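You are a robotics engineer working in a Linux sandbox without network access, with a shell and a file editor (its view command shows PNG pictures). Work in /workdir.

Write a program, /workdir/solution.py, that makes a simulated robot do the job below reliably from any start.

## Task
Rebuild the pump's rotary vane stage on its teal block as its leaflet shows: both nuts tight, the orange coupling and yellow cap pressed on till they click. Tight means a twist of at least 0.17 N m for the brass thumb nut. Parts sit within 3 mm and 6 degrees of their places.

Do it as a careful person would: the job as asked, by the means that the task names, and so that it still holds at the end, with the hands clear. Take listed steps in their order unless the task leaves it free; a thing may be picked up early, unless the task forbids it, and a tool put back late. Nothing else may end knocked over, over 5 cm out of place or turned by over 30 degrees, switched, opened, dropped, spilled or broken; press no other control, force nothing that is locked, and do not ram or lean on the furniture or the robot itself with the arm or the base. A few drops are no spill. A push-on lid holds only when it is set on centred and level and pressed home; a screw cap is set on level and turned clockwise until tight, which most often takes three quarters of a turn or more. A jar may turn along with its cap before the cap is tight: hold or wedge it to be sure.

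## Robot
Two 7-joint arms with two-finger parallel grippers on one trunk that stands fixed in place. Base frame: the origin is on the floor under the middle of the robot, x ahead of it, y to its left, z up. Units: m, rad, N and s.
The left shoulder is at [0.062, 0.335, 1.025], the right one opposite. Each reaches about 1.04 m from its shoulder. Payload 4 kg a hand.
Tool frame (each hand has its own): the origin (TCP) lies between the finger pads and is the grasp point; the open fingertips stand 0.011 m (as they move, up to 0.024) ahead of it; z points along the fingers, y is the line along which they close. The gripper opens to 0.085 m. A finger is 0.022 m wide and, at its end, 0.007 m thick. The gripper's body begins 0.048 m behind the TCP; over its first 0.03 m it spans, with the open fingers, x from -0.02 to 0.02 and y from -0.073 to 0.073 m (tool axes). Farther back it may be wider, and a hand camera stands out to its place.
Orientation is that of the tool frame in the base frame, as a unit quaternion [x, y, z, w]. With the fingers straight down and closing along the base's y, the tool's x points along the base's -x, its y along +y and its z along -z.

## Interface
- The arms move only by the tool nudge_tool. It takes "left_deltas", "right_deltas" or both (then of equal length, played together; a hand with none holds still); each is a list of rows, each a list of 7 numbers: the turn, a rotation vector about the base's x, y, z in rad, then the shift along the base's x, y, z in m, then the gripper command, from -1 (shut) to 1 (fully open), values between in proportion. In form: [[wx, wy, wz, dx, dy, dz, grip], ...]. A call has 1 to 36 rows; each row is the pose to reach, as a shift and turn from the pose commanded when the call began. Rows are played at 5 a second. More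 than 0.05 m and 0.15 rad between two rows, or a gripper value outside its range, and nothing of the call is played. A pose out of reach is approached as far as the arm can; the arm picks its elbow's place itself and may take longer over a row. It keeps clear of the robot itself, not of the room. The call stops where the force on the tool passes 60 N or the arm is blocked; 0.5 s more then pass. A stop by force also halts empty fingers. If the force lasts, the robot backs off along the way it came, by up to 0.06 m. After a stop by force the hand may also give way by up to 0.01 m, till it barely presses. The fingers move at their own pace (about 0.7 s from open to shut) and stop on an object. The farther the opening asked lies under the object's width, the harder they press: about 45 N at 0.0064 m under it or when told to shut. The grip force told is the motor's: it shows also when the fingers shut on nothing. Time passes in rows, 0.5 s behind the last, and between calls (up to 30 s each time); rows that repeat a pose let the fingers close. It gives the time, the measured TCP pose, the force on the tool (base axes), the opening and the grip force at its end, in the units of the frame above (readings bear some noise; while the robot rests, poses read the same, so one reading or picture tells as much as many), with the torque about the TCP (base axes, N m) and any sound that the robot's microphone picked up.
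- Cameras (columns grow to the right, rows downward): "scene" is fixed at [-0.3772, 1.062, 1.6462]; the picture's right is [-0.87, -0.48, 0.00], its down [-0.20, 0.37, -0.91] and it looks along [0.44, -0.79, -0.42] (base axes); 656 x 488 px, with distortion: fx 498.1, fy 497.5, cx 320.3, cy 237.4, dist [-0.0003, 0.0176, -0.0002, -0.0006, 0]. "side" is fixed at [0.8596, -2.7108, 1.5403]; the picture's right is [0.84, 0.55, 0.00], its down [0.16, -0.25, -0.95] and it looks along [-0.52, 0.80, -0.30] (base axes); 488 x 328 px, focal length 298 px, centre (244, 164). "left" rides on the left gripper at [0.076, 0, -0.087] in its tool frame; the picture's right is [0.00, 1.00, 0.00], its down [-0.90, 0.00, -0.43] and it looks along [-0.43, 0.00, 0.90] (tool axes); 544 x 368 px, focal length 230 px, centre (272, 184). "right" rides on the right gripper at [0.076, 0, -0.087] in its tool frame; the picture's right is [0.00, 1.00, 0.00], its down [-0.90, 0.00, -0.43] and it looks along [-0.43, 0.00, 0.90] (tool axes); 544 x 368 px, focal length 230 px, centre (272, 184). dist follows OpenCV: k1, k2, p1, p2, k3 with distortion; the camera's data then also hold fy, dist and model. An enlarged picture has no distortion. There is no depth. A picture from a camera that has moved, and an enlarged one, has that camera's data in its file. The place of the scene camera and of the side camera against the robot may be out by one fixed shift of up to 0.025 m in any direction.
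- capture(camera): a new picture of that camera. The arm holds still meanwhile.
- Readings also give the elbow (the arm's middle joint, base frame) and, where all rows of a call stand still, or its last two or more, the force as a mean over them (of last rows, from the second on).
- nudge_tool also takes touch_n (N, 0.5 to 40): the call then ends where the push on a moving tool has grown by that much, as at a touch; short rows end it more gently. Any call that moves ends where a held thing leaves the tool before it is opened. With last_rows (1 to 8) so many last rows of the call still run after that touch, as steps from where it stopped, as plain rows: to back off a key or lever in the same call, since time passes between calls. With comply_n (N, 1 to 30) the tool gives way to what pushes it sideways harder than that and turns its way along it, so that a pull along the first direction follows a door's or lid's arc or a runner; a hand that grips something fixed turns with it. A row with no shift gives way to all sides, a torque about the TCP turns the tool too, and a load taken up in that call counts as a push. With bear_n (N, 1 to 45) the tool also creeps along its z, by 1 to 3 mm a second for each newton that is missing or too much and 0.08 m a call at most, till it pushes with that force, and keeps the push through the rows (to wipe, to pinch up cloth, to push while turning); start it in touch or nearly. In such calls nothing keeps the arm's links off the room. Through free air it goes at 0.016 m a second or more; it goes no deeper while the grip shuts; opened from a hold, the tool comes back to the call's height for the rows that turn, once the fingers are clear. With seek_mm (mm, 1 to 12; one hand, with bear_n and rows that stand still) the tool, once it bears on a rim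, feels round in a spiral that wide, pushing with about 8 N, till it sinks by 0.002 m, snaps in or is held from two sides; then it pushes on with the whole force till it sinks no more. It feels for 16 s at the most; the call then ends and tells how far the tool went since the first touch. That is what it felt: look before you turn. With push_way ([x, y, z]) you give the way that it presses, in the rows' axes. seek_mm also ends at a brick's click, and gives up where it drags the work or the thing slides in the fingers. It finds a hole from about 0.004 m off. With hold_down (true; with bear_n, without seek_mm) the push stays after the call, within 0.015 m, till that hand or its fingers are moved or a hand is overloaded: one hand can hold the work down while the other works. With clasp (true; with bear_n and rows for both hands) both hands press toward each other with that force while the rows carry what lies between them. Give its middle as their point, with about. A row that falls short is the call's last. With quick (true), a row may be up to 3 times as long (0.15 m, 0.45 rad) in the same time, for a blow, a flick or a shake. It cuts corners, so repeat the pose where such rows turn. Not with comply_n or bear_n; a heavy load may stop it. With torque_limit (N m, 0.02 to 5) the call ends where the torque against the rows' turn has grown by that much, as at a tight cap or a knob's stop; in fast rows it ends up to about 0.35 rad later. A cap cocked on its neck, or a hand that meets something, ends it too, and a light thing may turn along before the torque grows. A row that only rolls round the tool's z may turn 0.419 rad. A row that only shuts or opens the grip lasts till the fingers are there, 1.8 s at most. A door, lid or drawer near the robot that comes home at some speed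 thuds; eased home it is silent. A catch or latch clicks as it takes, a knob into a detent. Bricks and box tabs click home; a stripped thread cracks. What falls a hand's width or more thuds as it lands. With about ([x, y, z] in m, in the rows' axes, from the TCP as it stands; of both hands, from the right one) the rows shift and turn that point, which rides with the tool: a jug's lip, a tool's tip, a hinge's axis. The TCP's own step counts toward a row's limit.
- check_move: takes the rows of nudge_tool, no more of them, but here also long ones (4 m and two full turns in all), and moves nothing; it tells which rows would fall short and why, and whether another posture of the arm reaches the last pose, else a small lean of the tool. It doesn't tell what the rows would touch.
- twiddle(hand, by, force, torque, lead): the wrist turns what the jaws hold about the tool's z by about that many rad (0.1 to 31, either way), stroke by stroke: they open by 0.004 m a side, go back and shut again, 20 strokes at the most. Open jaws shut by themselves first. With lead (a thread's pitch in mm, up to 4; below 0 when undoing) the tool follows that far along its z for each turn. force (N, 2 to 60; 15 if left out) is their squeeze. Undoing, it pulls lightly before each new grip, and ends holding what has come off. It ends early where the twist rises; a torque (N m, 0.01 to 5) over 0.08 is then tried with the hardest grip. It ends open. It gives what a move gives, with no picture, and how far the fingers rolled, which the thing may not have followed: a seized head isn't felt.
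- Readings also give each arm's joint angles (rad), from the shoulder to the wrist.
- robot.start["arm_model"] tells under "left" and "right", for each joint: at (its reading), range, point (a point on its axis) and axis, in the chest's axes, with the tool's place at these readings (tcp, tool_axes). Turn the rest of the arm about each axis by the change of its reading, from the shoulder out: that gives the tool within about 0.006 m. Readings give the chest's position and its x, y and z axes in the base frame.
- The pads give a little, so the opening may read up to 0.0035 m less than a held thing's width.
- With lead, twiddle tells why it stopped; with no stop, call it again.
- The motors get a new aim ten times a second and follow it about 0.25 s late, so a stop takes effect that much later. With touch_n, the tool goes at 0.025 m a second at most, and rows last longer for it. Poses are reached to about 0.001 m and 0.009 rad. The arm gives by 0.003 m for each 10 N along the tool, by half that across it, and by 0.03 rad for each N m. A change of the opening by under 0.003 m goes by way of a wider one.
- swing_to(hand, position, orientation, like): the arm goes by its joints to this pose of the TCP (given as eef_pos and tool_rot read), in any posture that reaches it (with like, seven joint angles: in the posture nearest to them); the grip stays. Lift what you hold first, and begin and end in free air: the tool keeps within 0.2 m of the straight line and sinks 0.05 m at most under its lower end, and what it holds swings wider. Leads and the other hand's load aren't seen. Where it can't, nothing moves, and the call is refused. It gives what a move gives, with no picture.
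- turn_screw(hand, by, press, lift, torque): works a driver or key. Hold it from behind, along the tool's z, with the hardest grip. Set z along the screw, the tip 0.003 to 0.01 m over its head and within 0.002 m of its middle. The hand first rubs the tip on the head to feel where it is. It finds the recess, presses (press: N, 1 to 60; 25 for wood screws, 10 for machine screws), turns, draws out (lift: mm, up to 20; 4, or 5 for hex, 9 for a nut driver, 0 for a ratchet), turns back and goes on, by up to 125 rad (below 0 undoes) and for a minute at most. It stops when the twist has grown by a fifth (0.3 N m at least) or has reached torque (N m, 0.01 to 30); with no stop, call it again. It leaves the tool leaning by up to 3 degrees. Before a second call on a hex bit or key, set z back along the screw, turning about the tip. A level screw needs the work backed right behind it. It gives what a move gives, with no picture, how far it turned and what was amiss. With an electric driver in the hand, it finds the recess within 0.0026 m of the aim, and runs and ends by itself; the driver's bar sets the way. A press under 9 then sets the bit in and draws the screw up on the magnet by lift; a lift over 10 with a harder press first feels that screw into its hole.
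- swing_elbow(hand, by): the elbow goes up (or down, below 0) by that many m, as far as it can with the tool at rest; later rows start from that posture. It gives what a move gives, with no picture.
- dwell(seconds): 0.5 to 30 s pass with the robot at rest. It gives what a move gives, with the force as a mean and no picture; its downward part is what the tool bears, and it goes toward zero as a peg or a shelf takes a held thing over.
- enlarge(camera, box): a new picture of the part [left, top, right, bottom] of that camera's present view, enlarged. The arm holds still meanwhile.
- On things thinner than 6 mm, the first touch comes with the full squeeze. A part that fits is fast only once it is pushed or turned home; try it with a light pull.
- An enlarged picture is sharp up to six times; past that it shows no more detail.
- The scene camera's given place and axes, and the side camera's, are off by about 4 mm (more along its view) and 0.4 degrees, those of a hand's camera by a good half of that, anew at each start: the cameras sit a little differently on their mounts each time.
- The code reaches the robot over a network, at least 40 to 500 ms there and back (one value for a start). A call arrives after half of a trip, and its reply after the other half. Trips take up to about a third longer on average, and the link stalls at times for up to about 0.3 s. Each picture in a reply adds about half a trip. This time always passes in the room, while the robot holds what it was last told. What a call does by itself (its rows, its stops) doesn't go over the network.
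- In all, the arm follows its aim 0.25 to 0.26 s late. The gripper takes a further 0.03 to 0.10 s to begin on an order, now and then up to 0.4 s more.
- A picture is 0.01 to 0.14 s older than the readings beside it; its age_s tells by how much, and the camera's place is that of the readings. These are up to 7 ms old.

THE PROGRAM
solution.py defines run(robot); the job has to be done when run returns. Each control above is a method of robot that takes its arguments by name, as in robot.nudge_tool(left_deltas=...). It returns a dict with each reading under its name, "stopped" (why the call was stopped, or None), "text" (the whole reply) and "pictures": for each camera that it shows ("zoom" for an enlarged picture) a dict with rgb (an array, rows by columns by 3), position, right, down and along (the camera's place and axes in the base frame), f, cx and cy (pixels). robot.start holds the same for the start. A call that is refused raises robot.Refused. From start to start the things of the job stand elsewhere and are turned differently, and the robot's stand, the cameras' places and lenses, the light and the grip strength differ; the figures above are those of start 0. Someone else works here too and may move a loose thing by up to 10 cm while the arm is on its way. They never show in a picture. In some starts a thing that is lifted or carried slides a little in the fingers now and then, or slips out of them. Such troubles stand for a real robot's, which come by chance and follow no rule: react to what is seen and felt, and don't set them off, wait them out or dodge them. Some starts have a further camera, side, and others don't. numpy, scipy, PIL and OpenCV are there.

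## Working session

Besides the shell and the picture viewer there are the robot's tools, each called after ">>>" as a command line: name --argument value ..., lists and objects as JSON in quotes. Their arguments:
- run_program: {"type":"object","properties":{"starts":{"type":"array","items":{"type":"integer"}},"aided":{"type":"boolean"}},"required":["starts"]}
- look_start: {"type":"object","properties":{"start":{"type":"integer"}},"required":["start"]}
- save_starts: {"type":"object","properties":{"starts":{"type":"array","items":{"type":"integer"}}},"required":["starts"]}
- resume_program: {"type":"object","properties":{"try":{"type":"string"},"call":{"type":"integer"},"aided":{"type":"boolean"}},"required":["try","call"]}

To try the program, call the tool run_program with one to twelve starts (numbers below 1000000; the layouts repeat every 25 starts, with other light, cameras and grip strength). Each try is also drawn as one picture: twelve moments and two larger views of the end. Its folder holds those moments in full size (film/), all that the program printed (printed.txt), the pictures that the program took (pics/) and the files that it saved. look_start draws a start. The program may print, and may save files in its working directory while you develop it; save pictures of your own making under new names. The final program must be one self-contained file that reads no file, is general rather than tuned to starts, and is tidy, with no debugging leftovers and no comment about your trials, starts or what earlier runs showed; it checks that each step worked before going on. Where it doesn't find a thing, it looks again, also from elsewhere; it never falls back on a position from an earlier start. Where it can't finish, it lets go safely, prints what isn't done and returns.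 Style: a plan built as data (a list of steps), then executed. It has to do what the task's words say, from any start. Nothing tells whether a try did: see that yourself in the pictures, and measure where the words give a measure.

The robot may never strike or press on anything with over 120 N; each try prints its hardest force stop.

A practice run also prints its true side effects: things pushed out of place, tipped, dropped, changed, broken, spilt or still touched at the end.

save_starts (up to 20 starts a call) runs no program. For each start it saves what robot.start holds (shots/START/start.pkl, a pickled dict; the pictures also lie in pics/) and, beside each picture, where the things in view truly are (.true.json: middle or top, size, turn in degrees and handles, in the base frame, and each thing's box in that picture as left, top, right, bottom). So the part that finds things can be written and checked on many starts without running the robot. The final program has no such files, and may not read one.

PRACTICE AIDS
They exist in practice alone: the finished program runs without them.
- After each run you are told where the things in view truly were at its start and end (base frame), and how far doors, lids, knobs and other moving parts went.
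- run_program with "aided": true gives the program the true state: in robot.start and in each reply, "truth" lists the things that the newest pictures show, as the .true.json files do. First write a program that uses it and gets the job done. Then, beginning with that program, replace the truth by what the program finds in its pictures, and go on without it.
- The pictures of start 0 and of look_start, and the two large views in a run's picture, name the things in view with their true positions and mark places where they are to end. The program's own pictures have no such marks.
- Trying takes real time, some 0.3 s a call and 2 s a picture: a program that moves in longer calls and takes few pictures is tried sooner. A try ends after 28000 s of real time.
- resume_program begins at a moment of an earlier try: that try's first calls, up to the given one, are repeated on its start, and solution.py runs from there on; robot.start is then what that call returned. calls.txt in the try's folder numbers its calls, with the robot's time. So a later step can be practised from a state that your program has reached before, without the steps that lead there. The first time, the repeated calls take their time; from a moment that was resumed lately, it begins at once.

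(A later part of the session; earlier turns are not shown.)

```bash
cd /workdir && cat src/30_vision.py src/40_arm.py
```

```text
# ---------------------------------------------------------------------------- seeing

class View:
    """One picture of a hand camera."""

    def __init__(self, picture, arm):
        self.arm, self.width = arm, arm.width
        self.rgb = cv2.GaussianBlur(np.asarray(picture["rgb"], np.float32), (0, 0), 0.7)
        self.size = np.array(self.rgb.shape[1::-1])
        self.f, self.centre = picture["f"], np.array([picture["cx"], picture["cy"]]) - 0.5
        told = frame(picture["position"])
        axes = np.column_stack([picture[axis] for axis in ("right", "down", "along")])
        told[:3, :3] = Rotation.from_matrix(axes).as_matrix()
        self.tool = told @ inverse(CAMERA)
        self.grains = {}

    @property
    def camera(self):
        return self.tool @ self.arm.mount

    @property
    def eye(self):
        return self.camera[:3, 3]

    def project(self, points, camera=None):
        seen = carry(inverse(self.camera if camera is None else camera), points)
        return seen[..., :2] / np.maximum(seen[..., 2:], 0.01) * self.f + self.centre

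    def onto(self, pixels, height):
        """Where the sight lines through these pixels meet the level plane at this height."""
        rays = np.insert((pixels - self.centre) / self.f, 2, 1.0, axis=-1) @ self.camera[:3, :3].T
        return self.eye + rays * (height - self.eye[2]) / np.minimum(rays[..., 2:], -0.05)

    def pixel_size(self, point):
        return length(point - self.eye) / self.f

    def sample(self, image, pixels, how=cv2.INTER_LINEAR):
        return cv2.remap(image, np.asarray(pixels, np.float32), None, how)

    def shows(self, points, others=()):
        """Which points lie in the picture and behind neither the hand nor another thing."""
        pixels = self.project(points)
        shown = ((pixels > 3) & (pixels < self.size - 4)).all(1)
        back = inverse(self.tool)
        for piece in hand_pieces(round(self.width / MM))[:-1]:
            shown &= ~piece.hides(carry(back, points), carry(back, self.eye), 0.5 * MM)
        for other in others:
            shown &= ~other.hides(points, self.eye, 0.3 * MM)
        return shown

    def edges(self, things, others=()):
        """The edges of these things that show: points, their pixels and the normals there."""
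        found = []
        for thing in things:
            points, along = thing.kind.shape.edges(carry(inverse(thing.pose), self.eye))
            points, along = carry(thing.pose, points), along @ thing.pose[:3, :3].T
            shown = self.shows(points, [t for t in (*things, *others) if t is not thing])
            found.append(np.hstack([points, along])[shown])
        points, along = np.hsplit(np.vstack(found), 2)
        pixels = self.project(points)
        return points, pixels, unit(self.project(points + 1e-4 * along) - pixels)[:, ::-1] * (1, -1)

    def grain(self, blur):
        """Per pixel the direction of the edge there, as the cosine and sine of twice its angle."""
        blur = max(0.5, round(2 * blur) / 2)
        if blur not in self.grains:
            across, down = (cv2.Scharr(self.rgb, -1, *order) / 32 for order in ((1, 0), (0, 1)))
            aa, dd, ad = (across ** 2).sum(2), (down ** 2).sum(2), (across * down).sum(2)
            faint = 16 + 4 * np.median(aa + dd)
            both = np.dstack([aa - dd, 2 * ad]) / (aa + dd + faint)[..., None]
            self.grains[blur] = cv2.GaussianBlur(both.astype(np.float32), (0, 0), blur)
        return self.grains[blur]

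    def agreement(self, points, normals, shifts, step):
        """For each shift, how well the picture's edges run along the shifted model edges."""
        few = slice(None, None, max(1, len(points) // 110))
        turn = self.camera[:3, :3]
        seen = ((points[few] - self.eye) @ turn).astype(np.float32) + (shifts @ turn).astype(np.float32)[:, None]
        pixels = seen[..., :2] / seen[..., 2:] * np.float32(self.f) + self.centre.astype(np.float32)
        grain = self.grain(0.45 * step / self.pixel_size(points.mean(0)))
        x, y = normals[few].T
        wanted = np.column_stack([x * x - y * y, 2 * x * y]).astype(np.float32).ravel()
        return self.sample(grain, pixels).reshape(len(shifts), -1) @ wanted / len(x)

    def nearest_edges(self, pixels, normals, reach):
        """For each pixel the offset along its normal to the nearest clear edge, and if there is one."""
        steps = np.arange(-reach - 1, reach + 1.01, 0.5)
        line = pixels[:, None] + steps[:, None] * normals[:, None]
        beside = (normals[:, ::-1] * (1, -1))[:, None]
        left, middle, right = (self.sample(self.rgb, line + k * beside, cv2.INTER_CUBIC) for k in (-1, 0, 1))
        shade = (left + middle + right) / 3
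        rise = length(shade[:, 2:] - shade[:, :-2])
        before, here, after = rise[:, :-2], rise[:, 1:-1], rise[:, 2:]
        steps, askew = steps[2:-2], length(right - left)[:, 2:-2] / 2
        crest = (here >= before) & (here > after) & (here > 3.5) & (askew < 0.5 * here)
        best = (crest * np.minimum(here, 20) * np.exp(-(steps / reach) ** 2)).argmax(1)
        pick = np.arange(len(best)), best
        bend = np.minimum(before[pick] - 2 * here[pick] + after[pick], -1e-6)
        return steps[best] + np.clip(0.25 * (before[pick] - after[pick]) / bend, -0.5, 0.5), crest[pick]

    def match(self, points, pixels, normals, reach):
        """Pairs the picture's edges near the model's with the model edge nearest to each."""
        offsets, found = self.nearest_edges(pixels, normals, reach)
        hits = (pixels + offsets[:, None] * normals)[found]
        near = np.column_stack([np.flatnonzero(found), cKDTree(pixels).query(hits, 4)[1]])
        gaps = abs(((hits[:, None] - pixels[near]) * normals[near]).sum(2))
        alike = abs((normals[near] * normals[found][:, None]).sum(2)) > 0.95
        own = near[np.arange(len(near)), np.where(alike, gaps, np.inf).argmin(1)]
        return points[own], hits, normals[own]


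@dataclass
class Fit:
    """The motion that takes things from where they were thought to be to where they show."""
    motion: np.ndarray
    quality: float = 0.0        # the share of their visible edges that the pictures bear out


def moved(things, motion):
    return [Thing(thing.kind, motion @ thing.pose) for thing in things]


def about(point, shift=(0, 0, 0), turn=(0, 0, 0)):
    return frame(point + shift, turn) @ frame(-point)


def search(things, view, others, reach, turns=((0, 0, 0),), axes=np.eye(3)[:2]):
    """The best of a grid of shifts along two axes and of some turns, as a motion."""
    pivot = things[0].middle
    step = max(reach / 14, 1.5 * view.pixel_size(pivot))
    line = np.arange(-np.ceil(reach / step), np.ceil(reach / step) + 1) * step
    shifts = np.array(list(product(line, line))) @ axes
    best = (-1.0, np.eye(4))
    for turn in turns:
        points, _, normals = view.edges(moved(things, about(pivot, turn=turn)), others)
        if len(points) >= 12:
            scores = view.agreement(points, normals, shifts, step) * (1 - 0.1 * length(shifts) / reach)
            if scores.max() > best[0]:
                best = scores.max(), about(pivot, shifts[scores.argmax()], turn)
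    return best[1]


def refine(things, views, others, motion, slack, axes=np.eye(3), reaches=(6, 4, 3, 2, 2)):
    """Fits things that move as one. slack is how far they may shift and turn along these axes."""
    pivot = things[0].middle
    basis = np.kron(np.eye(2), axes) * slack
    for reach in reaches:
        pairs = []
        for view in views:
            edges = view.edges(moved(things, motion), others)
            if len(edges[0]) >= 12:
                points, hits, normals = view.match(*edges, reach)
                pairs.append((view, carry(inverse(motion), points), hits, normals))
        if not pairs:
            return Fit(motion)
        for _ in range(3):
            middle = carry(motion, pivot)
            gone = np.linalg.pinv(basis) @ np.r_[middle - pivot, turn_between(np.eye(4), motion)]
            normal, pull = np.eye(6), -gone
            for view, points, hits, normals in pairs:
                points = carry(motion, points)
                seen = carry(inverse(view.camera), points)
                miss = ((hits - view.project(points)) * normals).sum(1)
                way = np.column_stack([normals, -(normals * seen[:, :2]).sum(1) / seen[:, 2]])
                way = way * view.f / seen[:, 2:] @ view.camera[:3, :3].T
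                slopes = np.hstack([way, np.cross(points - middle, way)]) @ basis
                weighted = slopes.T * 0.2 / (1 + (4 * miss / reach) ** 2)
                normal, pull = normal + weighted @ slopes, pull + weighted @ miss
            change = basis @ np.linalg.solve(normal, pull)
            motion = about(middle, change[:3], change[3:]) @ motion
    return Fit(motion, support(moved(things, motion), views[-1], others))


def support(things, view, others=()):
    """The share of the things' visible edges that have an edge of the picture on them."""
    _, pixels, normals = view.edges(things, others)
    if len(pixels) < 12:
        return 0.0
    return float(view.nearest_edges(pixels, normals, 1.5)[1].mean())


def on_table(kind, sink=0.3 * MM):
    """The slack of a thing that stands on something level."""
    return np.array([0.01, 0.01, sink, 0, 0, 0.2 if kind.period else 0])


def spins(span, step):
    count = int(np.ceil(span / step))
    return [(0, 0, angle) for angle in np.linspace(-span, span, 2 * count + 1)]


def solve_mount(views, poses, mount):
    """The camera's place on the hand and the block's pose, from views that each show the block."""
    pairs = []
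    for view, (things, others) in zip(views, poses):
        points, hits, normals = view.match(*view.edges(things, others), 2)
        pairs.append((view, carry(inverse(things[0].pose), points), hits, normals))
    first = poses[0][0][0].pose

    def unpack(x):
        return mount @ frame(x[:3] * MM, x[3:6] * MM), first @ yawed(x[9] * MM, x[6:9] * MM)

    def misses(x):
        place, block = unpack(x)
        return np.concatenate([((hits - view.project(carry(block, points), view.tool @ place)) * normals).sum(1)
                               for view, points, hits, normals in pairs] + [x[:6] / 4])

    result = least_squares(misses, np.zeros(10), loss="soft_l1", f_scale=0.4)
    return *unpack(result.x), np.median(abs(result.fun))


# ---------------------------------------------------------------------------- moving

UPPER_ARM, FOREARM, WRIST_TO_TCP = 0.4208, 0.3144, 0.3095
LONGEST_SPAN, SHORTEST_SPAN, MOST_TWIST = 0.724, 0.28, 145 * DEG
FINGERS_DOWN = frame(turn=(np.pi, 0, 0))


def pointing(heading, lean=0.0):
    """Fingers down with the camera on the side of heading, the fingertips leant that way."""
    return yawed(heading) @ frame(turn=(0, -lean, 0)) @ FINGERS_DOWN


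def heading_of(pose):
    return bearing(pose[:3, 1]) + np.pi / 2


class Arm:
    """One arm with its gripper and camera.

    Poses are those that the camera's pictures tell; the arm's own readings are shifted to agree
    with them. The joints come to rest in small steps, so aim averages over nearby resting poses.
    """

    def __init__(self, robot, side):
        self.robot, self.side, self.reply = robot, side, robot.start
        self.sign = 1 if side == "left" else -1
        joints = robot.start["arm_model"][side]["point"]
        self.shoulder = np.array(robot.start["chest position"]) + (*joints[0][:2], joints[1][2])
        self.lens = robot.start["pictures"][side]
        self.mount, self.calibrated, self.parked = CAMERA, False, False
        self.bias, self.opening = np.zeros(3), WIDEST
        self.aim, self.rests = self.pose, 1

    def reading(self, name):
        return np.array(self.reply[f"{self.side}_{name}"], float)

    @property
    def pose(self):
        return frame(self.reading("eef_pos") + self.bias, Rotation.from_quat(self.reading("tool_rot")).as_rotvec())

    @property
    def width(self):
        return float(np.clip(self.reading("width"), 0, WIDEST))

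    @property
    def force(self):
        return self.reading("contact_force")

    # -- what it can reach

    def to_wrist(self, pose):
        return pose[:3, 3] - WRIST_TO_TCP * pose[:3, 2] - self.shoulder

    def twist(self, pose):
        """The hand's heading against the arm's; the last joint is in mid range at 0."""
        return wrap(heading_of(pose) - bearing(self.to_wrist(pose)))

    def strain(self, pose):
        """How awkward this pose is with the elbow up: about 0 when easy, infinite out of reach."""
        wrist = self.to_wrist(pose)
        span, twist = np.sqrt(wrist @ wrist), abs(self.twist(pose))
        if not (np.hypot(*wrist[:2]) > SHORTEST_SPAN and span < LONGEST_SPAN and twist < MOST_TWIST):
            return np.inf
        out = wrist / span
        along = (UPPER_ARM ** 2 - FOREARM ** 2 + span ** 2) / (2 * span)
        elbow = along * out + np.sqrt(UPPER_ARM ** 2 - along ** 2) * unit(UP - out[2] * out)
        forearm, level = (wrist - elbow) / FOREARM, unit(wrist * (1, 1, 0))
        under = forearm[2] * level - (forearm @ level) * UP
        if forearm @ pose[:3, 2] < np.cos(110 * DEG) or under @ pose[:3, 2] < 0.15:
            return np.inf
        return 0.3 * (twist / MOST_TWIST) ** 2 + (twist / MOST_TWIST) ** 8 + max(0, span - 0.69, 0.4 - span) * 15

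    # -- motions

    def call(self, control, **arguments):
        try:
            self.reply = getattr(self.robot, control)(**arguments)
        except self.robot.Refused as refusal:
            raise Trouble(f"the {self.side} arm refused {control}: {refusal}") from refusal
        return self.reply

    def play(self, poses, free=True, **options):
        """Runs through these poses in one call; tells whether it got to the end."""
        start, goal, grip = self.aim, poses[-1], 2 * self.opening / WIDEST - 1
        rows = [[*map(float, (*turn_between(start, pose), *(pose - start)[:3, 3], grip))] for pose in poses]
        reply = self.call("nudge_tool", **{f"{self.side}_deltas": rows}, **options)
        if "out of reach" in reply["text"]:
            self.rebase()
            raise Trouble(f"the {self.side} arm fell short of a pose")
        way = (goal - start)[:3, 3]
        if reply["stopped"] and "row's line" in reply["text"] and length(way) > 0:
            self.aim = frame(unit(way) * (unit(way) @ (self.pose - goal)[:3, 3])) @ goal
        elif reply["stopped"] or "bear_n" in options or "comply_n" in options:
            self.rebase()
        else:
            self.aim = goal
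            if free:
                far = length(way) > 0.06 or length(turn_between(start, goal)) > 0.15
                self.rests = 1 if far else min(self.rests + 1, 5)
                self.aim = about(goal[:3, 3], (self.pose - goal)[:3, 3] / self.rests,
                                 turn_between(goal, self.pose) / min(self.rests, 2)) @ goal
        return not reply["stopped"]

    def rebase(self):
        self.aim, self.rests = self.pose, 1

    def line(self, goal, stride):
        """Poses straight from the present aim to goal, at most stride apart."""
        start = self.aim
        way, turn = (goal - start)[:3, 3], turn_between(start, goal)
        count = int(np.clip(np.ceil(max(length(way) / stride, length(turn) / 0.08)), 1, 36))
        return [about(start[:3, 3], way * k / count, turn * k / count) @ start for k in range(1, count + 1)]

    def shift(self, goal, stride=0.015, free=True):
        if not self.play(self.line(goal, stride), free):
            raise Trouble(f"the {self.side} hand was stopped: {self.reply['stopped']}")

    def feel(self, goal, force, stride=0.002):
        """Goes straight toward goal till the push grows by force; tells whether it got there."""
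        return self.play(self.line(goal, stride), False, touch_n=force)

    def swing(self, start, goal, twist):
        """Close poses from start to goal that turn the way the last joint allows and stay in reach."""
        sweep = wrap(bearing(self.to_wrist(goal)) - bearing(self.to_wrist(start))) + self.twist(goal) - twist
        lean = turn_between(start, yawed(-sweep) @ goal)
        poses = []
        for share in np.linspace(0, 1, 241)[1:]:
            pose = yawed(sweep * share) @ frame(turn=lean * share) @ start
            pose[:3, 3] = start[:3, 3] + share * (goal - start)[:3, 3]
            wrist = self.to_wrist(pose)
            out = length(wrist[:2])
            most = np.sqrt(max((LONGEST_SPAN + 0.003) ** 2 - wrist[2] ** 2, 0.1))
            pose[:2, 3] += wrist[:2] * (np.clip(out, SHORTEST_SPAN - 0.02, most) / out - 1)
            poses.append(pose)
        return poses

    def travel(self, goal, height, stride=0.04):
        """Goes up to at least this height of the TCP, across, and down to goal."""
        start = self.aim
        joint = -self.sign * self.reading("joint angles")[6]
        twist = joint + wrap(self.twist(start) - joint)
        over = [raised(pose, max(0, height - pose[2, 3])) for pose in (start, goal)]
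        legs = [self.swing(start, over[0], self.twist(start)), self.swing(*over, twist),
                self.swing(over[1], goal, self.twist(goal))]
        rows = [start]
        for leg in legs:
            gaps = [max(length((b - a)[:3, 3]) / stride, np.linalg.norm((b - a)[:3, :3]) / 0.19)
                    for a, b in zip([rows[-1]] + leg, leg)]
            way = np.cumsum(gaps)
            if way[-1] > 0.02:
                pace = np.cumsum([0.4] + [1] * int(way[-1] + 0.1) + [0.4, 0.15])
                rows += [leg[min(k, len(leg) - 1)] for k in np.searchsorted(way, pace / pace[-1] * way[-1])]
        rows = rows[1:-1] + [goal]
        for first in range(0, len(rows), 22):
            if not self.play(rows[first:first + 22], first + 22 >= len(rows)):
                raise Trouble(f"the {self.side} hand was stopped: {self.reply['stopped']}")
            self.rests = 0 if first + 22 < len(rows) else self.rests
        self.parked = False

    def grip(self, opening):
        self.opening = float(np.clip(opening, 0, WIDEST))
        self.play([self.aim], False)

    # -- pictures

    def view(self, points=None):
        """A picture, enlarged to hold these points if any are given."""
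        if points is None:
            picture = self.robot.capture(camera=self.side)["pictures"][self.side]
        else:
            seen = carry(inverse(self.pose @ self.mount), points)
            size = np.array(self.lens["rgb"].shape[1::-1])
            pixels = seen[:, :2] / np.maximum(seen[:, 2:], 0.01) * self.lens["f"] + size / 2
            low, high = np.clip(pixels.min(0), 0, size), np.clip(pixels.max(0), 0, size)
            half = size / 2 * np.clip(((high - low) / size).max(), 0.2, 1)
            middle = np.clip((low + high) / 2, half, size - half)
            box = [int(round(edge)) for edge in (*(middle - half), *(middle + half))]
            picture = self.robot.enlarge(camera=self.side, box=box)["pictures"]["zoom"]
        view = View(picture, self)
        self.bias = view.tool[:3, 3] - self.reading("eef_pos")
        return view

    def vantage(self, point, distance, twist=0.0, sight=0.0, lean=0.0):
        """A pose that has point this far from the camera, sight off the tool's axis toward the
        fingers. The hand leans outward by lean, or by as much more as it needs to get there."""
        away = bearing(point - self.shoulder)
        for more in np.r_[0:50:5, -5:-30:-5] * DEG:
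            pose = yawed(away) @ frame(turn=(0, -lean - more, 0)) @ pointing(twist)
            ahead = CAMERA[:3, 3] + distance * np.array([-np.sin(sight), 0, np.cos(sight)])
            pose[:3, 3] = point - pose[:3, :3] @ ahead
            if self.strain(pose) < 1.5:
                return pose
        return None
```

```bash
cd /workdir && cat src/50_job.py dev/rec.py dev/hooks.py dev/exp1.py dev/off.py dev/logs.py dev/fm.py
```

```text
# ---------------------------------------------------------------------------- the job

def seat(x, y, z):
    return frame(np.array([x, y, z]) * MM)


class Job:
    def __init__(self, robot):
        self.robot = robot
        self.arms = [Arm(robot, side) for side in ("left", "right")]
        self.table = 0.74
        self.things = []
        self.block = None

    def others(self, *things):
        return [t for t in self.things if t not in things and t.pose is not None]

    def near(self, things, reach=0.06):
        return [t for t in self.others(*things) if any(
            length(t.middle - u.middle) < t.kind.shape.radius + u.kind.shape.radius + reach for u in things)]

    @property
    def assembly(self):
        return [self.block] + [t for t in self.things if t.fitted]

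    def park(self, arm):
        if not arm.parked:
            away = arm.sign * 35 * DEG
            place = arm.shoulder + (0.34 * np.cos(away), 0.34 * np.sin(away), 0.03)
            arm.travel(frame(place) @ pointing(away), self.table + 0.25)
            arm.parked = True

    def go(self, arm, goal, below=0.025):
        for other in self.arms:
            if other is not arm:
                self.park(other)
        short = length((goal - arm.aim)[:2, 3]) < 0.02 and length(turn_between(arm.aim, goal)) < 0.2
        arm.travel(goal, 0 if short else self.table + 0.115 + below)

    def frame_of(self, things, margin):
        corners = np.vstack([carry(t.pose, t.kind.shape.corners) for t in things])
        return np.vstack([corners + np.array([x, y, 0]) * margin for x in (-1, 1) for y in (-1, 1)])

    def fit(self, things, views, reach, span, others=None, sink=0.3 * MM):
        kind = things[0].kind
        others = self.near(things) if others is None else others
        step = max(reach / 14, 1.5 * views[-1].pixel_size(things[0].middle))
        turns = spins(span if kind.period else 0, 1.5 * step / kind.shape.radius)
        motion = search(things, views[-1], others, reach, turns)
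        return refine(things, views, others, motion, on_table(kind, sink))

    def accept(self, things, fit):
        for thing in things:
            thing.pose = fit.motion @ thing.pose

    def calibrate(self, arm):
        views, poses = [], []
        turns = [(-90, 0, 10), (-45, 25, 22), (0, 0, 0), (45, -15, 20), (90, 0, 10)]
        if arm.twist(arm.aim) > 0:
            turns.reverse()
        for twist, lean, sight in turns:
            pose = arm.vantage(self.block.middle, 0.25, twist * DEG, sight * DEG, lean * DEG)
            if pose is None:
                continue
            self.go(arm, pose)
            things = moved(self.assembly, np.eye(4))
            others = self.near(self.assembly)
            view = arm.view(self.frame_of(things, 0.008))
            fit = self.fit(things, [view], 0.012, 3 * DEG, others, 4 * MM)
            self.accept(things, fit)
            views.append(view)
            poses.append((things, others))
        arm.mount, pose, miss = solve_mount(views, poses, arm.mount)
        d = inverse(CAMERA) @ arm.mount
        print("CAL", arm.side, d[:3, 3] / MM, turn_between(np.eye(4), d) / MM, pose[:3, 3], bearing(pose[:, 0]) / DEG, miss)
        self.accept(self.assembly, Fit(pose @ inverse(self.block.pose)))
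        arm.calibrated = True

    def room(self, ignored):
        things = self.others(*ignored)
        cloud = np.vstack([carry(t.pose, t.kind.shape.cloud) for t in things])

        def clearance(tool, width):
            pieces = hand_pieces(round(width / MM))
            points = carry(inverse(tool), cloud[length(cloud - tool[:3, 3]) < 0.16])
            tips = carry(tool, np.vstack([piece.corners for piece in pieces[:2]]))
            gaps = [piece.outside(points).min(initial=1.0) for piece in pieces]
            gaps += [t.kind.shape.outside(carry(inverse(t.pose), tips)).min() for t in things
                     if length(t.middle - tool[:3, 3]) < t.kind.shape.radius + 0.06]
            return min(gaps)
        return clearance

    def grasps(self, thing):
        kind = thing.kind
        yaw = bearing(thing.pose[:, 0])
        axis = carry(thing.pose, np.array([0, kind.hub, kind.floor]) * MM)
        for turn, lean, side in product(np.arange(0, 360, 180 if kind.sided else 15) * DEG,
                                        np.array([0, 8, -8, 16, -16, 24, -24, 32, -32, 40]) * DEG,
                                        (-1, 1) if kind.aside else (0,)):
            tool = pointing(yaw + turn, lean)
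            off = side * kind.aside if kind.aside else 8 * np.sin(lean)
            rise = (5 if kind.aside else 11) * abs(np.sin(lean))
            tip = axis + carry(yawed(yaw + turn), np.array([off, 0, rise]) * MM)
            tool[:3, 3] = tip - fingertip(kind.width * MM) * tool[:3, 2]
            yield tool, abs(lean) * (2 if lean > 0 else 3)

    def setting(self, arm, thing, hold, places, clearance, limit=np.inf):
        kind = thing.kind
        turns = np.arange(0, 2 * np.pi - 0.01, kind.period or 15 * DEG)
        goals = [place @ yawed(turn) for place in places for turn in turns]
        back = inverse(hold)
        ranked = sorted(((max(arm.strain(g @ back), arm.strain(raised(g @ back, 0.06))), k) for k, g in enumerate(goals)))
        best = (limit, None)
        for strain, k in ranked:
            if strain >= best[0]:
                break
            gap = clearance(raised(goals[k] @ back, 0.017 if kind is VANE else 0.003), (kind.width + 8) * MM)
            gap = min(gap, clearance(raised(goals[k] @ back, 0.017 if kind is VANE else 0.003), kind.width * MM))
            cost = strain + (np.inf if gap < 1 * MM else max(0, 1 - gap / (4 * MM)))
            if cost < best[0]:
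                best = cost, goals[k]
        return best

    def choose(self, thing, places, arms, upright=False):
        clearance = self.room([thing])
        options = sorted(((cost + max(arm.strain(tool), arm.strain(raised(tool, 0.06))) + 0.15 * arm.parked, k, j, arm, tool)
                          for k, (tool, cost) in enumerate(self.grasps(thing)) for j, arm in enumerate(arms)
                          if not (upright and cost)), key=lambda o: o[0])
        best = (np.inf, None, None)
        for cost, _, _, arm, tool in options:
            if cost >= best[0]:
                break
            gap = clearance(raised(tool, 0.005), (thing.kind.width + 14) * MM)
            if gap < 2 * MM:
                continue
            cost += max(0, 1 - gap / (6 * MM))
            more, goal = self.setting(arm, thing, inverse(tool) @ thing.pose, places, clearance, best[0] - cost)
            if goal is not None:
                best = cost + more, arm, inverse(thing.pose) @ tool
        print("CHOOSE", thing.kind.name, best[0], best[1] and best[1].side, best[1] and (best[1].twist(thing.pose @ best[2]) / DEG, 180 - tilt_of(best[2]) / DEG))
        return best[1:]

    def pick(self, thing, places, upright=False):
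        kind = thing.kind
        arm, grasp = self.choose(thing, places, self.arms, upright)
        if not arm.calibrated:
            self.calibrate(arm)
        arm.opening = (kind.width + 14) * MM
        self.go(arm, arm.vantage(thing.middle, 0.22, arm.twist(thing.pose @ grasp), 5 * DEG))
        views = [arm.view(self.frame_of([thing], 0.012))]
        self.accept([thing], self.fit([thing], views, 0.008, 6 * DEG))
        hover = (kind.shape.size[2] - kind.floor * MM) + 0.012
        arm.travel(raised(thing.pose @ grasp, hover), thing.pose[2, 3] + 0.12)
        views.append(arm.view(self.frame_of([thing], 0.006)))
        self.accept([thing], self.fit([thing], views, 0.002, 1 * DEG, sink=1 * MM))
        arm.shift(raised(thing.pose @ grasp, hover - 0.008))
        if not arm.feel(thing.pose @ grasp, 6, 0.005):
            raise Trouble("touched")
        arm.grip(0)
        print("GRIP", arm.width, arm.reading("gripper_force"), arm.force)
        view = arm.view(self.frame_of([thing], 0.006))
        self.accept([thing], self.fit([thing], [view], 0.002, 2 * DEG))
        hold = inverse(view.tool) @ thing.pose
        print("HOLD", carry(hold, (0, kind.hub * MM, kind.floor * MM)) / MM)
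        arm.shift(raised(arm.aim, 0.025), 0.005)
        return arm, hold

    def in_hand(self, arm, thing, hold):
        thing.pose = arm.pose @ hold
        view = arm.view(self.frame_of([thing], 0.008))
        thing.pose = view.tool @ hold
        axes = view.tool[:3, :3]
        fit = refine([thing], [view], self.near([thing]), np.eye(4), np.array([1 * MM, 0.3 * MM, 1 * MM, 0.005, 0.03, 0.03 if thing.kind.period else 0]), axes)
        print("INHAND", axes.T @ (carry(fit.motion, thing.middle) - thing.middle) / MM, axes.T @ turn_between(np.eye(4), fit.motion) / DEG, fit.quality, arm.width, arm.force)
        return hold

    def place(self, arm, thing, hold, place, entry, short=0.0, force=5):
        _, goal = self.setting(arm, thing, hold, [self.block.pose @ place], self.room([thing]))
        place = inverse(self.block.pose) @ goal
        below = arm.pose[2, 3] - (arm.pose @ hold)[2, 3]
        self.go(arm, raised(goal @ inverse(hold), entry + 0.02), below)
        hold = self.in_hand(arm, thing, hold)
        view = arm.view(self.frame_of(self.assembly, 0.004))
        self.accept(self.assembly, self.fit(self.assembly, [view], 0.003, 1 * DEG, sink=1 * MM))
        tool = self.block.pose @ place @ inverse(hold)
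        for height in (0.012, 0.007, 0.003):
            arm.shift(raised(tool, entry + height))
            print("   err", (arm.pose - raised(tool, entry + height))[:3, 3] / MM, turn_between(tool, arm.pose) / DEG)
        for k in range(4):
            done = arm.feel(raised(tool, short - 0.0015), force)
            print("DOWN", done, (arm.pose - tool)[:3, 3] / MM, arm.force, arm.reading("torque"), [l for l in arm.reply["text"].split("\n") if "sound" in l or "click" in l])
            if (arm.pose - tool)[2, 3] < short + 0.001:
                break
        thing.pose, thing.fitted = self.block.pose @ place, True
        return tool

    def release(self, arm, thing):
        arm.grip((thing.kind.width + 8) * MM)
        arm.shift(raised(arm.aim, 0.04), 0.01)
        self.go(arm, arm.vantage(thing.middle, 0.2, arm.twist(arm.aim), 15 * DEG))
        view = arm.view(self.frame_of([thing], 0.012))
        self.fit([thing], [view], 0.002, 2 * DEG, sink=2 * MM)


import pickle as _pk, time as _tm, cv2 as _cv
class Rec:
    """development recorder"""
    def __init__(s, robot):
        s._r=robot; s.start=robot.start; s.Refused=robot.Refused; s.n=0; s._f=open('log.pkl','wb'); s._put('start',{},robot.start); s.last=robot.start
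    def _put(s,name,kw,r):
        q=dict(r); q['pictures']={k:{a:b for a,b in v.items() if a!='rgb'} for k,v in r.get('pictures',{}).items()}
        _pk.dump((s.n,name,kw,q),s._f); s._f.flush()
    def note(s,tag,data): _pk.dump((s.n,'note',tag,data),s._f); s._f.flush()
    def __getattr__(s,name):
        def call(**kw):
            r=getattr(s._r,name)(**kw); s.n+=1; s._put(name,kw,r); s.last=r; return r
        return call

# ---- development hooks
import os as _os
np.set_printoptions(precision=2, suppress=True, linewidth=200)
_NAMES={'pump block':BLOCK,'pump stator':STATOR,'slotted rotor':ROTOR,'pump vane':VANE,'stator cover':COVER,'inlet strainer':STRAINER,'exhaust poppet':POPPET,'brass thumb nut':NUT,'drive coupling':COUPLING,'exhaust cap':CAP,'rotor stand':STAND}
_refine=refine; _ROB=[None]; _CNT=[0]
def refine(things, views, others, motion, *a, **k):
    fit=_refine(things, views, others, motion, *a, **k)
    v=views[-1]; im=np.clip(v.rgb,0,255).astype(np.uint8).copy(); m=moved(things,fit.motion)
    for u in v.edges(m,others)[1]: cv2.circle(im,tuple(int(c) for c in np.round(u)),0,(0,255,0),-1)
    _CNT[0]+=1; n=_ROB[0].n if _ROB[0] else 0
    cv2.putText(im,f'{_CNT[0]} c{n} {things[0].kind.name} {fit.quality:.2f}',(5,20),0,0.6,(255,0,255),2)
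    cv2.imwrite(f'fit_{_CNT[0]:03d}.jpg',im[:,:,::-1],[cv2.IMWRITE_JPEG_QUALITY,92])
    print(f'  fit{_CNT[0]} c{n}',things[0].kind.name,(m[0].middle-things[0].middle)/MM,turn_between(np.eye(4),fit.motion)/DEG,f'q={fit.quality:.2f} z={m[0].pose[2,3]/MM:.2f}')
    return fit
def truth_things(job, robot):
    for t in robot.start['truth']:
        if t['name'] in _NAMES:
            job.things.append(Thing(_NAMES[t['name']],yawed(t['yaw']*DEG,(*t['centre'][:2],t['foot_top_z'][0]))))
    job.block=[t for t in job.things if t.kind is BLOCK][0]
def run(robot):
    robot=Rec(robot); _ROB[0]=robot
    job=Job(robot); truth_things(job,robot)
    def get(k): return [t for t in job.things if t.kind is k and not t.fitted][0]
    def txt(arm): print('   TXT',[l for l in arm.reply['text'].split('\n') if not l.startswith(('left_','right_','chest'))], arm.force, arm.reading('torque'))
    for kind,place,entry in [(STATOR,seat(0,0,24),45),(ROTOR,seat(0,SHAFT,12),41),(VANE,seat(14,SHAFT,24),28),(VANE,seat(-14,SHAFT,24),28),(COVER,seat(0,0,52),32),(NUT,seat(48,0,60),9),(NUT,seat(-48,0,60),9),(COUPLING,seat(0,SHAFT,73),11),(STRAINER,seat(-90,0,8),16),(POPPET,seat(90,0,26),11),(CAP,seat(90,0,24),24)]:
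        t=get(kind); print('=====',kind.name,robot.n)
        arm,hold=job.pick(t,[job.block.pose@place],kind is NUT)
        tool=job.place(arm,t,hold,place,entry*MM,0.0165 if kind is VANE else 0)
        if kind is NUT:
            for k in range(3):
                arm.call('twiddle',hand=arm.side,by=25,force=20,torque=0.25,lead=1.0); txt(arm); print((arm.pose-tool)[:3,3]/MM); arm.rebase(); arm.opening=arm.width
                if arm.reply['stopped']: break
        if kind in (COUPLING,CAP):
            for f in (10,10,10):
                arm.feel(raised(arm.aim,-0.012),f,0.001); txt(arm); print((arm.pose-tool)[:3,3]/MM)
        job.release(arm,t)
import sys,glob,pickle,json; sys.path.insert(0,'/workdir/dev')
from logs import *
import types
M=types.ModuleType('sol'); sys.modules['sol']=M
exec(compile(''.join(open(f).read() for f in sorted(glob.glob('/workdir/src/*.py'))),'/workdir/dev/_all.py','exec'),M.__dict__)
open('/workdir/dev/_all.py','w').write(''.join(open(f).read() for f in sorted(glob.glob('/workdir/src/*.py'))))
globals().update({k:v for k,v in M.__dict__.items() if not k.startswith('__')})
NAMES={'pump block':BLOCK,'pump stator':STATOR,'slotted rotor':ROTOR,'pump vane':VANE,'stator cover':COVER,'inlet strainer':STRAINER,'exhaust poppet':POPPET,'brass thumb nut':NUT,'drive coupling':COUPLING,'exhaust cap':CAP,'rotor stand':STAND}
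class Fake:
    def __init__(s,start): s.start=start
def start(s): return pickle.load(open(f'/workdir/shots/{s}/start.pkl','rb'))
def truths(s):
    from lay import things
    return [Thing(NAMES[t['name']],yawed(t['yaw']*DEG,(*t['centre'][:2],t['foot_top_z'][0]))) for t in things(s) if t['name'] in NAMES]
import pickle,glob,cv2,os,numpy as np
np.set_printoptions(precision=4,suppress=True,linewidth=200)
def rundir(n):
    return sorted(glob.glob(f'/workdir/runs/{int(n):03d}_*'))[0] if str(n).isdigit() else n
def load(n):
    d=rundir(n); f=open(d+'/log.pkl','rb'); L=[]
    while True:
        try: L.append(pickle.load(f))
        except Exception: break
    files=sorted(glob.glob(d+'/pics/*.png'),key=lambda s:int(os.path.basename(s).split('_')[0]))
    calls=[e for e in L if e[1] in('capture','enlarge')]
    for e,fn in zip(calls[::-1],files[::-1]):
        list(e[3]['pictures'].values())[0]['file']=fn
    return L
def pic(n,e):
    p=dict(list(e[3]['pictures'].values())[0])
    p['rgb']=(cv2.imdecode(p['png'],1) if 'png' in p else cv2.imread(p['file']))[:,:,::-1].copy(); return p
import sys,glob,cv2,numpy as np
d=sorted(glob.glob(f'/workdir/runs/{int(sys.argv[1]):03d}_*'))[0]; idx=list(eval(sys.argv[2])); nc=int(sys.argv[3]) if len(sys.argv)>3 else 3
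w=min(544,1632//nc)
ims=[cv2.resize(cv2.imread(f'{d}/fit_{i:03d}.jpg'),(w,w*368//544),interpolation=cv2.INTER_AREA) for i in idx]
while len(ims)%nc: ims.append(ims[0]*0)
cv2.imwrite('/workdir/dev/m.png',np.vstack([np.hstack(ims[i:i+nc]) for i in range(0,len(ims),nc)]))
```

View /workdir/start0/pics/000_right.png

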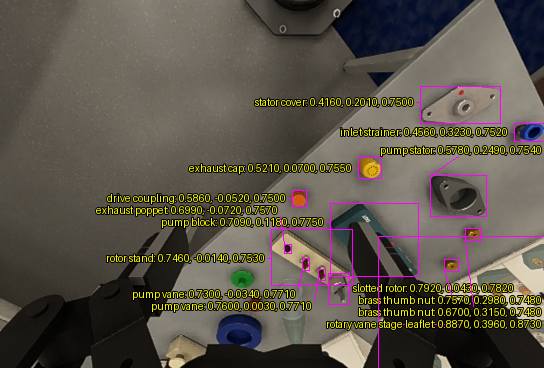

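```bash
cd /workdir && ls runs runs/008* && cat runs/008*/printed.txt | tail -150 && cat dev/lay.py && cat shots/0/pics/*right*.true.json | head -c 3000
```

```text
runs:
003_start0
004_start5
005_start5
006_start5
007_start5
008_start5

runs/008_start5:
calls.txt
film
film.png
fit_001.jpg
fit_002.jpg
fit_003.jpg
fit_004.jpg
fit_005.jpg
fit_006.jpg
fit_007.jpg
fit_008.jpg
fit_009.jpg
fit_010.jpg
fit_011.jpg
fit_012.jpg
fit_013.jpg
fit_014.jpg
fit_015.jpg
fit_016.jpg
fit_017.jpg
fit_018.jpg
fit_019.jpg
fit_020.jpg
fit_021.jpg
fit_022.jpg
fit_023.jpg
fit_024.jpg
fit_025.jpg
fit_026.jpg
fit_027.jpg
fit_028.jpg
fit_029.jpg
fit_030.jpg
fit_031.jpg
fit_032.jpg
fit_033.jpg
fit_034.jpg
fit_035.jpg
fit_036.jpg
fit_037.jpg
fit_038.jpg
fit_039.jpg
fit_040.jpg
fit_041.jpg
fit_042.jpg
fit_043.jpg
fit_044.jpg
fit_045.jpg
fit_046.jpg
fit_047.jpg
fit_048.jpg
fit_049.jpg
fit_050.jpg
fit_051.jpg
log.pkl
pics
printed.txt
solution.py
  fit1 c4 block [ 1.52  2.81 -2.12] [0.   0.   0.33] q=0.92 z=737.88
  fit2 c6 block [ 0.43  1.82 -3.13] [0.   0.   0.37] q=0.89 z=736.87
  fit3 c8 block [-1.51 -0.07 -2.24] [0.   0.   0.33] q=0.93 z=737.76
  fit4 c10 block [-0.69 -2.44 -1.22] [0.   0.   0.27] q=0.96 z=738.78
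  fit5 c12 block [ 1.42 -3.48 -2.06] [0.   0.   0.33] q=0.84 z=737.94
CAL right [ 0.82 -1.57 -3.03] [ 1.25 -3.    3.85] [ 0.54 -0.28  0.74] -62.944391476795396 0.19723057303177116
  fit6 c14 stator [ 1.25 -0.81 -0.29] [ 0.    0.   -0.45] q=0.99 z=739.71
  fit7 c16 stator [-0.07  0.17 -0.82] [ 0.    0.   -0.01] q=0.99 z=738.89
GRIP 0.058 32.9 [-1.4  1.2  1.9]
  fit8 c20 stator [ 0.31 -1.16  0.12] [ 0.    0.   -0.59] q=0.97 z=739.02
HOLD [ 1.    0.18 19.37]
  fit9 c23 stator [ 0.03 -0.2   0.16] [ 0.15 -0.05  0.07] q=0.97 z=828.80
INHAND [ 0.19  0.07 -0.16] [ 0.11 -0.11 -0.07] 0.9714964370546318 0.058 [-0.6  0.2 -6. ]
  fit10 c24 block [ 0.12 -0.07  0.08] [ 0.    0.   -0.01] q=0.98 z=739.89
   err [0.68 0.17 0.05] [ 0.01 -0.08 -0.26]
   err [ 0.28 -0.03  0.95] [ 0.16 -0.04 -0.26]
   err [-0.22 -0.13 -0.35] [0.07 0.02 0.16]
DOWN False [-0.12  0.07 11.45] [-0.6  0.5 -5.5] [0.02 0.   0.  ] []
DOWN False [-0.02  0.07  6.55] [ 0.3  0.8 -5. ] [0.01 0.02 0.  ] []
DOWN False [-0.02  0.17  4.65] [-0.1  1.5 -5.9] [ 0.   -0.01  0.  ] []
DOWN True [-0.02  0.07 -0.15] [-0.3 -0.2 -6.6] [-0.05 -0.01  0.  ] []
  fit11 c35 stator [-0.06 -0.37 -1.05] [0.  0.  0.2] q=1.00 z=762.84
===== rotor 35
CHOOSE rotor 0.002440051836362317 right (np.float64(-11.34260463354265), np.float64(1.2074182791366184e-06))
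  fit12 c37 rotor [ 0.89 -0.9  -0.21] [0.   0.   0.08] q=0.90 z=745.79
  fit13 c39 rotor [-0.08 -0.09 -0.57] [0.   0.   0.01] q=0.91 z=745.22
GRIP 0.01 33.9 [-0.4  0.3  0.6]
  fit14 c43 rotor [0.07 0.2  0.02] [ 0.    0.   -0.62] q=0.88 z=745.24
HOLD [-0.17  0.13 24.96]
  fit15 c46 rotor [-0.01 -0.03  0.17] [-0.01  0.32  0.23] q=0.90 z=812.64
INHAND [-0.02  0.03 -0.17] [ 0.06 -0.31 -0.23] 0.8988326848249028 0.01 [-0.2  0.1 -2.4]
  fit16 c47 block [ 0.06 -0.3  -0.11] [0.   0.   0.03] q=0.95 z=739.77
   err [ 0.15 -0.5   0.78] [0.   0.03 0.03]
   err [0.45 0.7  1.28] [0.   0.03 0.03]
   err [-0.05  0.6   0.78] [0.   0.03 0.03]
DOWN True [ 0.25 -0.1  -0.02] [-1.4 -0.3  2.5] [0.07 0.01 0.01] []
  fit17 c55 rotor [ 0.    0.05 -0.31] [0.  0.  3.2] q=0.95 z=751.46
===== vane 55
CHOOSE vane 0.657325000143518 right (np.float64(-84.95305134026269), np.float64(1.7075472840133443e-06))
  fit18 c57 vane [ 0.79 -0.69 -0.04] [ 0.   0.  -0.2] q=0.97 z=757.96
  fit19 c59 vane [-0.12  0.02 -0.06] [0.  0.  0.2] q=0.91 z=757.91
GRIP 0.0047 31.2 [-0.3  0.2 -1.2]
  fit20 c63 vane [ 0.49 -0.27 -0.  ] [0.   0.   0.15] q=0.64 z=757.90
HOLD [-4.83  0.2  23.93]
  fit21 c66 vane [-0.25  0.39 -0.24] [ 1.03  0.6  -0.41] q=0.74 z=811.36
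INHAND [-0.46  0.05  0.24] [-0.08 -1.19  0.41] 0.7435897435897436 0.0047 [-0.8 -0.5 -0.9]
  fit22 c67 block [-0.3   0.31 -0.31] [ 0.    0.   -0.04] q=0.94 z=739.46
   err [-0.74  0.58  0.41] [-0.27 -0.15  0.32]
   err [-0.84 -0.02 -0.29] [ 0.14 -0.14 -0.25]
   err [0.56 0.38 0.31] [ 0.04 -0.08  0.01]
DOWN True [ 0.06 -0.82 15.01] [ 0.  -0.3  0.5] [ 0.04 -0.02  0.01] []
  fit23 c75 vane [0. 0. 0.] [0. 0. 0.] q=0.00 z=763.46
===== vane 75
CHOOSE vane 0.6721387045823541 right (np.float64(-86.39210656449309), np.float64(1.7075472840133443e-06))
  fit24 c77 vane [ 1.23 -0.68 -0.03] [0.   0.   0.21] q=0.97 z=757.97
  fit25 c79 vane [ 0.06  0.09 -0.14] [0.   0.   0.04] q=0.93 z=757.83
GRIP 0.0048 31.0 [-0.7 -0.1  0.6]
  fit26 c83 vane [-0.06 -0.31  0.  ] [ 0.   0.  -2.6] q=0.63 z=757.83
HOLD [ 5.    0.75 24.38]
  fit27 c86 vane [ 0.21  0.16 -0.03] [-0.06 -0.    0.38] q=0.57 z=810.76
INHAND [-0.03 -0.26  0.03] [-0.03  0.05 -0.38] 0.5675675675675675 0.0048 [ 0.3 -0.3  0.5]
  fit28 c87 block [ 0.19 -0.15 -0.21] [0.   0.   0.04] q=0.94 z=739.25
   err [-0.38  0.17  0.67] [-0.21  0.4   0.22]
   err [0.02 0.47 0.47] [-0.14 -0.17 -0.29]
   err [ 0.22 -0.23 -0.03] [-0.23  0.15  0.22]
DOWN True [-0.68 -0.13 15.97] [-0.4  0.7 -0.4] [0.01 0.01 0.01] []
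  fit29 c95 vane [0. 0. 0.] [0. 0. 0.] q=0.00 z=763.25
===== cover 95
CHOOSE cover 1.0267561311414852 left (np.float64(41.933206579175184), np.float64(24.0))
  fit30 c99 block [-1.58  1.63  0.26] [0.   0.   0.17] q=0.87 z=739.51
  fit31 c101 block [-1.97  1.18  0.5 ] [ 0.  0. -0.] q=0.86 z=739.75
  fit32 c103 block [-2.45  0.46  0.64] [0.   0.   0.04] q=0.86 z=739.88
  fit33 c105 block [-1.78 -0.03  0.69] [ 0.   0.  -0.1] q=0.89 z=739.94
  fit34 c107 block [-0.95 -0.2   1.9 ] [ 0.   0.  -0.1] q=0.89 z=741.15
CAL left [-0.63  0.86 -0.41] [ 4.03 -0.52 -3.98] [ 0.54 -0.28  0.74] -62.703261693781705 0.40548904061024166
  fit35 c109 cover [-0.45  0.16  0.11] [0.   0.   0.09] q=1.00 z=740.11
  fit36 c111 cover [-0.1   0.12  0.73] [0.   0.   0.02] q=0.89 z=740.84
GRIP 0.0232 33.8 [ 0.2 -0.6 -0.4]
  fit37 c115 cover [0.2  0.76 0.01] [0.   0.   0.09] q=0.91 z=740.85
HOLD [-4.96  0.   26.63]
  fit38 c118 cover [ 0.02 -0.01  0.05] [ 0.09  0.03 -0.03] q=0.86 z=844.63
INHAND [ 0.04 -0.01 -0.04] [-0.02 -0.1   0.02] 0.8635014836795252 0.0232 [ 0.1  0.2 -0.7]
  fit39 c119 block [-0.01  0.39  0.16] [ 0.    0.   -0.06] q=0.89 z=740.88
   err [0.17 0.09 0.72] [-0.09 -0.03  0.31]
   err [ 0.37  0.69 -1.08] [-0.08 -0.13 -0.17]
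   err [ 0.57 -0.31 -0.18] [-0.16 -0.06 -0.18]
DOWN True [ 0.27 -0.21  0.02] [-0.3  0.3  0.9] [ 0.08  0.02 -0.1 ] []
  fit40 c127 cover [ 0.25 -0.3   0.53] [0.   0.   0.18] q=0.99 z=793.41
===== nut 127
CHOOSE nut 0.15056771053706444 right (np.float64(5.418611254390964), np.float64(8.537736562175269e-07))
  fit41 c131 nut [ 1.41 -0.53 -0.09] [0. 0. 0.] q=0.84 z=739.91
  fit42 c133 nut [-0.04  0.01 -0.15] [0. 0. 0.] q=0.96 z=739.76
GRIP 0.0239 34.0 [-0.1  0.2 -0.1]
  fit43 c137 nut [-0.06 -0.95 -0.1 ] [0. 0. 0.] q=0.94 z=739.66
HOLD [-1.08  0.24 22.45]
  fit44 c140 nut [-0.41 -0.19 -0.45] [-0.21  0.58 -0.  ] q=0.93 z=828.59
INHAND [-0.45 -0.02  0.45] [ 0.08 -0.61  0.  ] 0.9293478260869565 0.0239 [ 0.2 -0.2 -0.8]
  fit45 c141 block [ 1.68 -1.27 -0.89] [ 0.    0.   -0.18] q=0.94 z=739.99
   err [1.04 0.74 1.43] [ 0.37 -0.03  0.11]
   err [-0.16 -0.46  0.33] [ 0.37 -0.03  0.11]
   err [0.24 0.34 0.03] [-0.21 -0.05 -0.33]
DOWN False [0.14 0.04 6.03] [ 0.9  0.3 -0.5] [ 0.02  0.02 -0.01] []
DOWN False [0.14 0.04 6.03] [-0.4  0.   0.7] [ 0.    0.   -0.01] []
DOWN False [0.14 0.04 6.03] [ 0.4 -0.5  0.7] [0.02 0.   0.02] []
DOWN False [0.14 0.04 5.93] [-0.9  0.   0. ] [0.   0.03 0.  ] []
   TXT ['t: 283.6', 'fingers rolled: 16.581', 'strokes: 6'] [0.5 0.1 0. ] [-0.04 -0.02  0.01]
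[-0.86 -0.66  2.83]
   TXT ['t: 353.4', 'fingers rolled: 15.708', 'strokes: 6'] [-0.2 -0.7 -0.1] [0.04 0.01 0.02]
[-1.66 -0.36  0.43]
   TXT ['t: 392.3', 'fingers rolled: 5.603', 'strokes: 4', 'stopped: the twist at the wrist rose to the torque asked for'] [-0.1  0.1  0.8] [0.01 0.   0.01]
[-0.86  0.04 -0.57]
  fit46 c155 nut [-0.51  0.16 -0.59] [0. 0. 0.] q=0.83 z=799.40
===== nut 155
CHOOSE nut 3.2148605926319174e-05 right (np.float64(0.9292886474734319), np.float64(0.0))
  fit47 c158 nut [ 1.73 -0.92 -0.07] [0. 0. 0.] q=0.87 z=739.93
  fit48 c160 nut [-0.07  0.01 -0.3 ] [0. 0. 0.] q=0.95 z=739.62
GRIP 0.0242 34.0 [ 0.   0.3 -0.2]
  fit49 c164 nut [-0.36  0.68 -0.04] [0. 0. 0.] q=0.93 z=739.58
HOLD [ 1.26  0.36 23.75]
  fit50 c167 nut [-0.12 -0.03 -0.14] [0.04 0.16 0.  ] q=0.93 z=828.84
INHAND [-0.12 -0.03  0.14] [ 0.11 -0.12  0.  ] 0.9333333333333333 0.0242 [-0.6  0.1 -0.7]
  fit51 c168 block [-0.07  0.05 -0.69] [ 0.   0.  -0.1] q=0.92 z=739.30
   err [0.29 0.23 0.46] [ 0.05 -0.18 -0.06]
   err [ 0.89 -0.87  0.26] [ 0.02 -0.07 -0.06]
   err [1.19 0.53 0.16] [ 0.05 -0.18 -0.06]
DOWN False [0.89 0.13 8.56] [ 0.4  0.2 -0.2] [-0.01 -0.03  0.  ] []
DOWN False [ 0.79 -0.17  5.76] [-0.5  0.1  0.2] [-0.01 -0.03  0.  ] []
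DOWN False [ 0.89 -0.17  5.76] [0.  0.4 1.2] [0.01 0.02 0.  ] []
DOWN False [0.89 0.33 5.76] [-0.4  0.   0. ] [-0.01 -0.02 -0.01] []
   TXT ['t: 486.7', 'fingers rolled: 16.581', 'strokes: 6'] [-0.5  0.8 -0.8] [ 0.01 -0.01 -0.02]
[1.19 0.53 3.06]
   TXT ['t: 556.5', 'fingers rolled: 15.708', 'strokes: 6'] [-0.2 -0.8 -0.1] [ 0.03  0.   -0.01]
[0.79 0.53 1.26]
   TXT ['t: 593.8', 'fingers rolled: 5.445', 'strokes: 4', 'stopped: the twist at the wrist rose to the torque asked for'] [ 0.6 -0.2 -0.5] [ 0.   -0.01  0.01]
[0.89 0.63 1.26]
Traceback (most recent call last):
  File "solution.py", line 956, in run
    job.release(arm,t)
    ~~~~~~~~~~~^^^^^^^
  File "solution.py", line 902, in release
    self.go(arm, arm.vantage(thing.middle, 0.2, arm.twist(arm.aim), 15 * DEG))
    ~~~~~~~^^^^^^^^^^^^^^^^^^^^^^^^^^^^^^^^^^^^^^^^^^^^^^^^^^^^^^^^^^^^^^^^^^^
  File "solution.py", line 739, in go
    short = length((goal - arm.aim)[:2, 3]) < 0.02 and length(turn_between(arm.aim, goal)) < 0.2
                    ~~~~~^~~~~~~~~
TypeError: unsupported operand type(s) for -: 'NoneType' and 'float'
import json,pickle,glob,numpy as np,cv2
def things(s):
    T={}
    for f in glob.glob(f'/workdir/shots/{s}/pics/*.true.json'):
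        for t in json.load(open(f))['things']:
            T[(t['name'],tuple(t['centre']))]=t
    return list(T.values())
if __name__=='__main__':
  for s in range(25):
    st=pickle.load(open(f'shots/{s}/start.pkl','rb'))
    print('==',s,st['left_eef_pos'],st['right_eef_pos'],st['left_tool_rot'],st['chest position'],list(st['pictures']),st['pictures']['left']['f'],st['pictures']['left']['rgb'].shape)
    print('   '+'; '.join(f"{t['name'].split()[-1]} {t['centre'][0]:.2f},{t['centre'][1]:.2f},{t['foot_top_z'][0]:.3f} {t['yaw']:.0f}" for t in sorted(things(s),key=lambda t:t['name'])))
{"time_s": 0.0, "things": [{"name": "pump block", "centre": [0.709, 0.118, 0.775], "size": [0.224, 0.08, 0.069], "yaw": -139.0, "tilt": 0, "foot_top_z": [0.74, 0.809], "box": [330, 203, 418, 276]}, {"name": "pump stator", "centre": [0.578, 0.249, 0.754], "size": [0.118, 0.058, 0.028], "yaw": 57.0, "tilt": 0, "foot_top_z": [0.74, 0.768], "box": [430, 175, 486, 216]}, {"name": "slotted rotor", "centre": [0.792, 0.043, 0.782], "size": [0.039, 0.04, 0.072], "yaw": -39.0, "tilt": 0, "foot_top_z": [0.746, 0.818], "box": [328, 273, 349, 304]}, {"name": "pump vane", "centre": [0.73, -0.034, 0.771], "size": [0.013, 0.005, 0.027], "yaw": -39.0, "tilt": 0, "foot_top_z": [0.758, 0.785], "box": [302, 258, 309, 270]}, {"name": "pump vane", "centre": [0.76, 0.003, 0.771], "size": [0.013, 0.005, 0.027], "yaw": -39.0, "tilt": 0, "foot_top_z": [0.758, 0.785], "box": [318, 269, 325, 280]}, {"name": "stator cover", "centre": [0.416, 0.201, 0.75], "size": [0.118, 0.058, 0.02], "yaw": -74.0, "tilt": 0, "foot_top_z": [0.74, 0.76], "box": [420, 86, 500, 123]}, {"name": "inlet strainer", "centre": [0.456, 0.323, 0.752], "size": [0.028, 0.028, 0.025], "yaw": 111.0, "tilt": 0, "foot_top_z": [0.74, 0.765], "box": [514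, 123, 544, 141]}, {"name": "exhaust poppet", "centre": [0.699, -0.072, 0.757], "size": [0.015, 0.015, 0.021], "yaw": -39.0, "tilt": 0, "foot_top_z": [0.747, 0.768], "box": [284, 244, 291, 253]}, {"name": "brass thumb nut", "centre": [0.757, 0.298, 0.748], "size": [0.024, 0.024, 0.016], "yaw": 121.0, "tilt": 0, "foot_top_z": [0.74, 0.756], "box": [444, 259, 458, 271]}, {"name": "brass thumb nut", "centre": [0.67, 0.315, 0.748], "size": [0.024, 0.024, 0.016], "yaw": 58.0, "tilt": 0, "foot_top_z": [0.74, 0.756], "box": [465, 228, 481, 240]}, {"name": "drive coupling", "centre": [0.586, -0.052, 0.75], "size": [0.026, 0.026, 0.02], "yaw": 88.0, "tilt": 0, "foot_top_z": [0.74, 0.76], "box": [292, 190, 306, 206]}, {"name": "exhaust cap", "centre": [0.521, 0.07, 0.755], "size": [0.03, 0.03, 0.03], "yaw": -154.0, "tilt": 0, "foot_top_z": [0.74, 0.77], "box": [358, 157, 381, 178]}, {"name": "rotary vane stage leaflet", "centre": [0.887, 0.396, 0.873], "size": [0.42, 0.193, 0.265], "yaw": -48.0, "tilt": 0, "foot_top_z": [0.74, 1.005], "box": [378, 236, 544, 368]}, {"name": "rotor stand", "centre": [0.746, -0.014, 0.753], "size": [0.052, 0.2, 0.026], "yaw": -39.0, "tilt": 0, "foot_top_z": [0.74, 0.766], "box": [271, 229, 352, 285]}]}
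```

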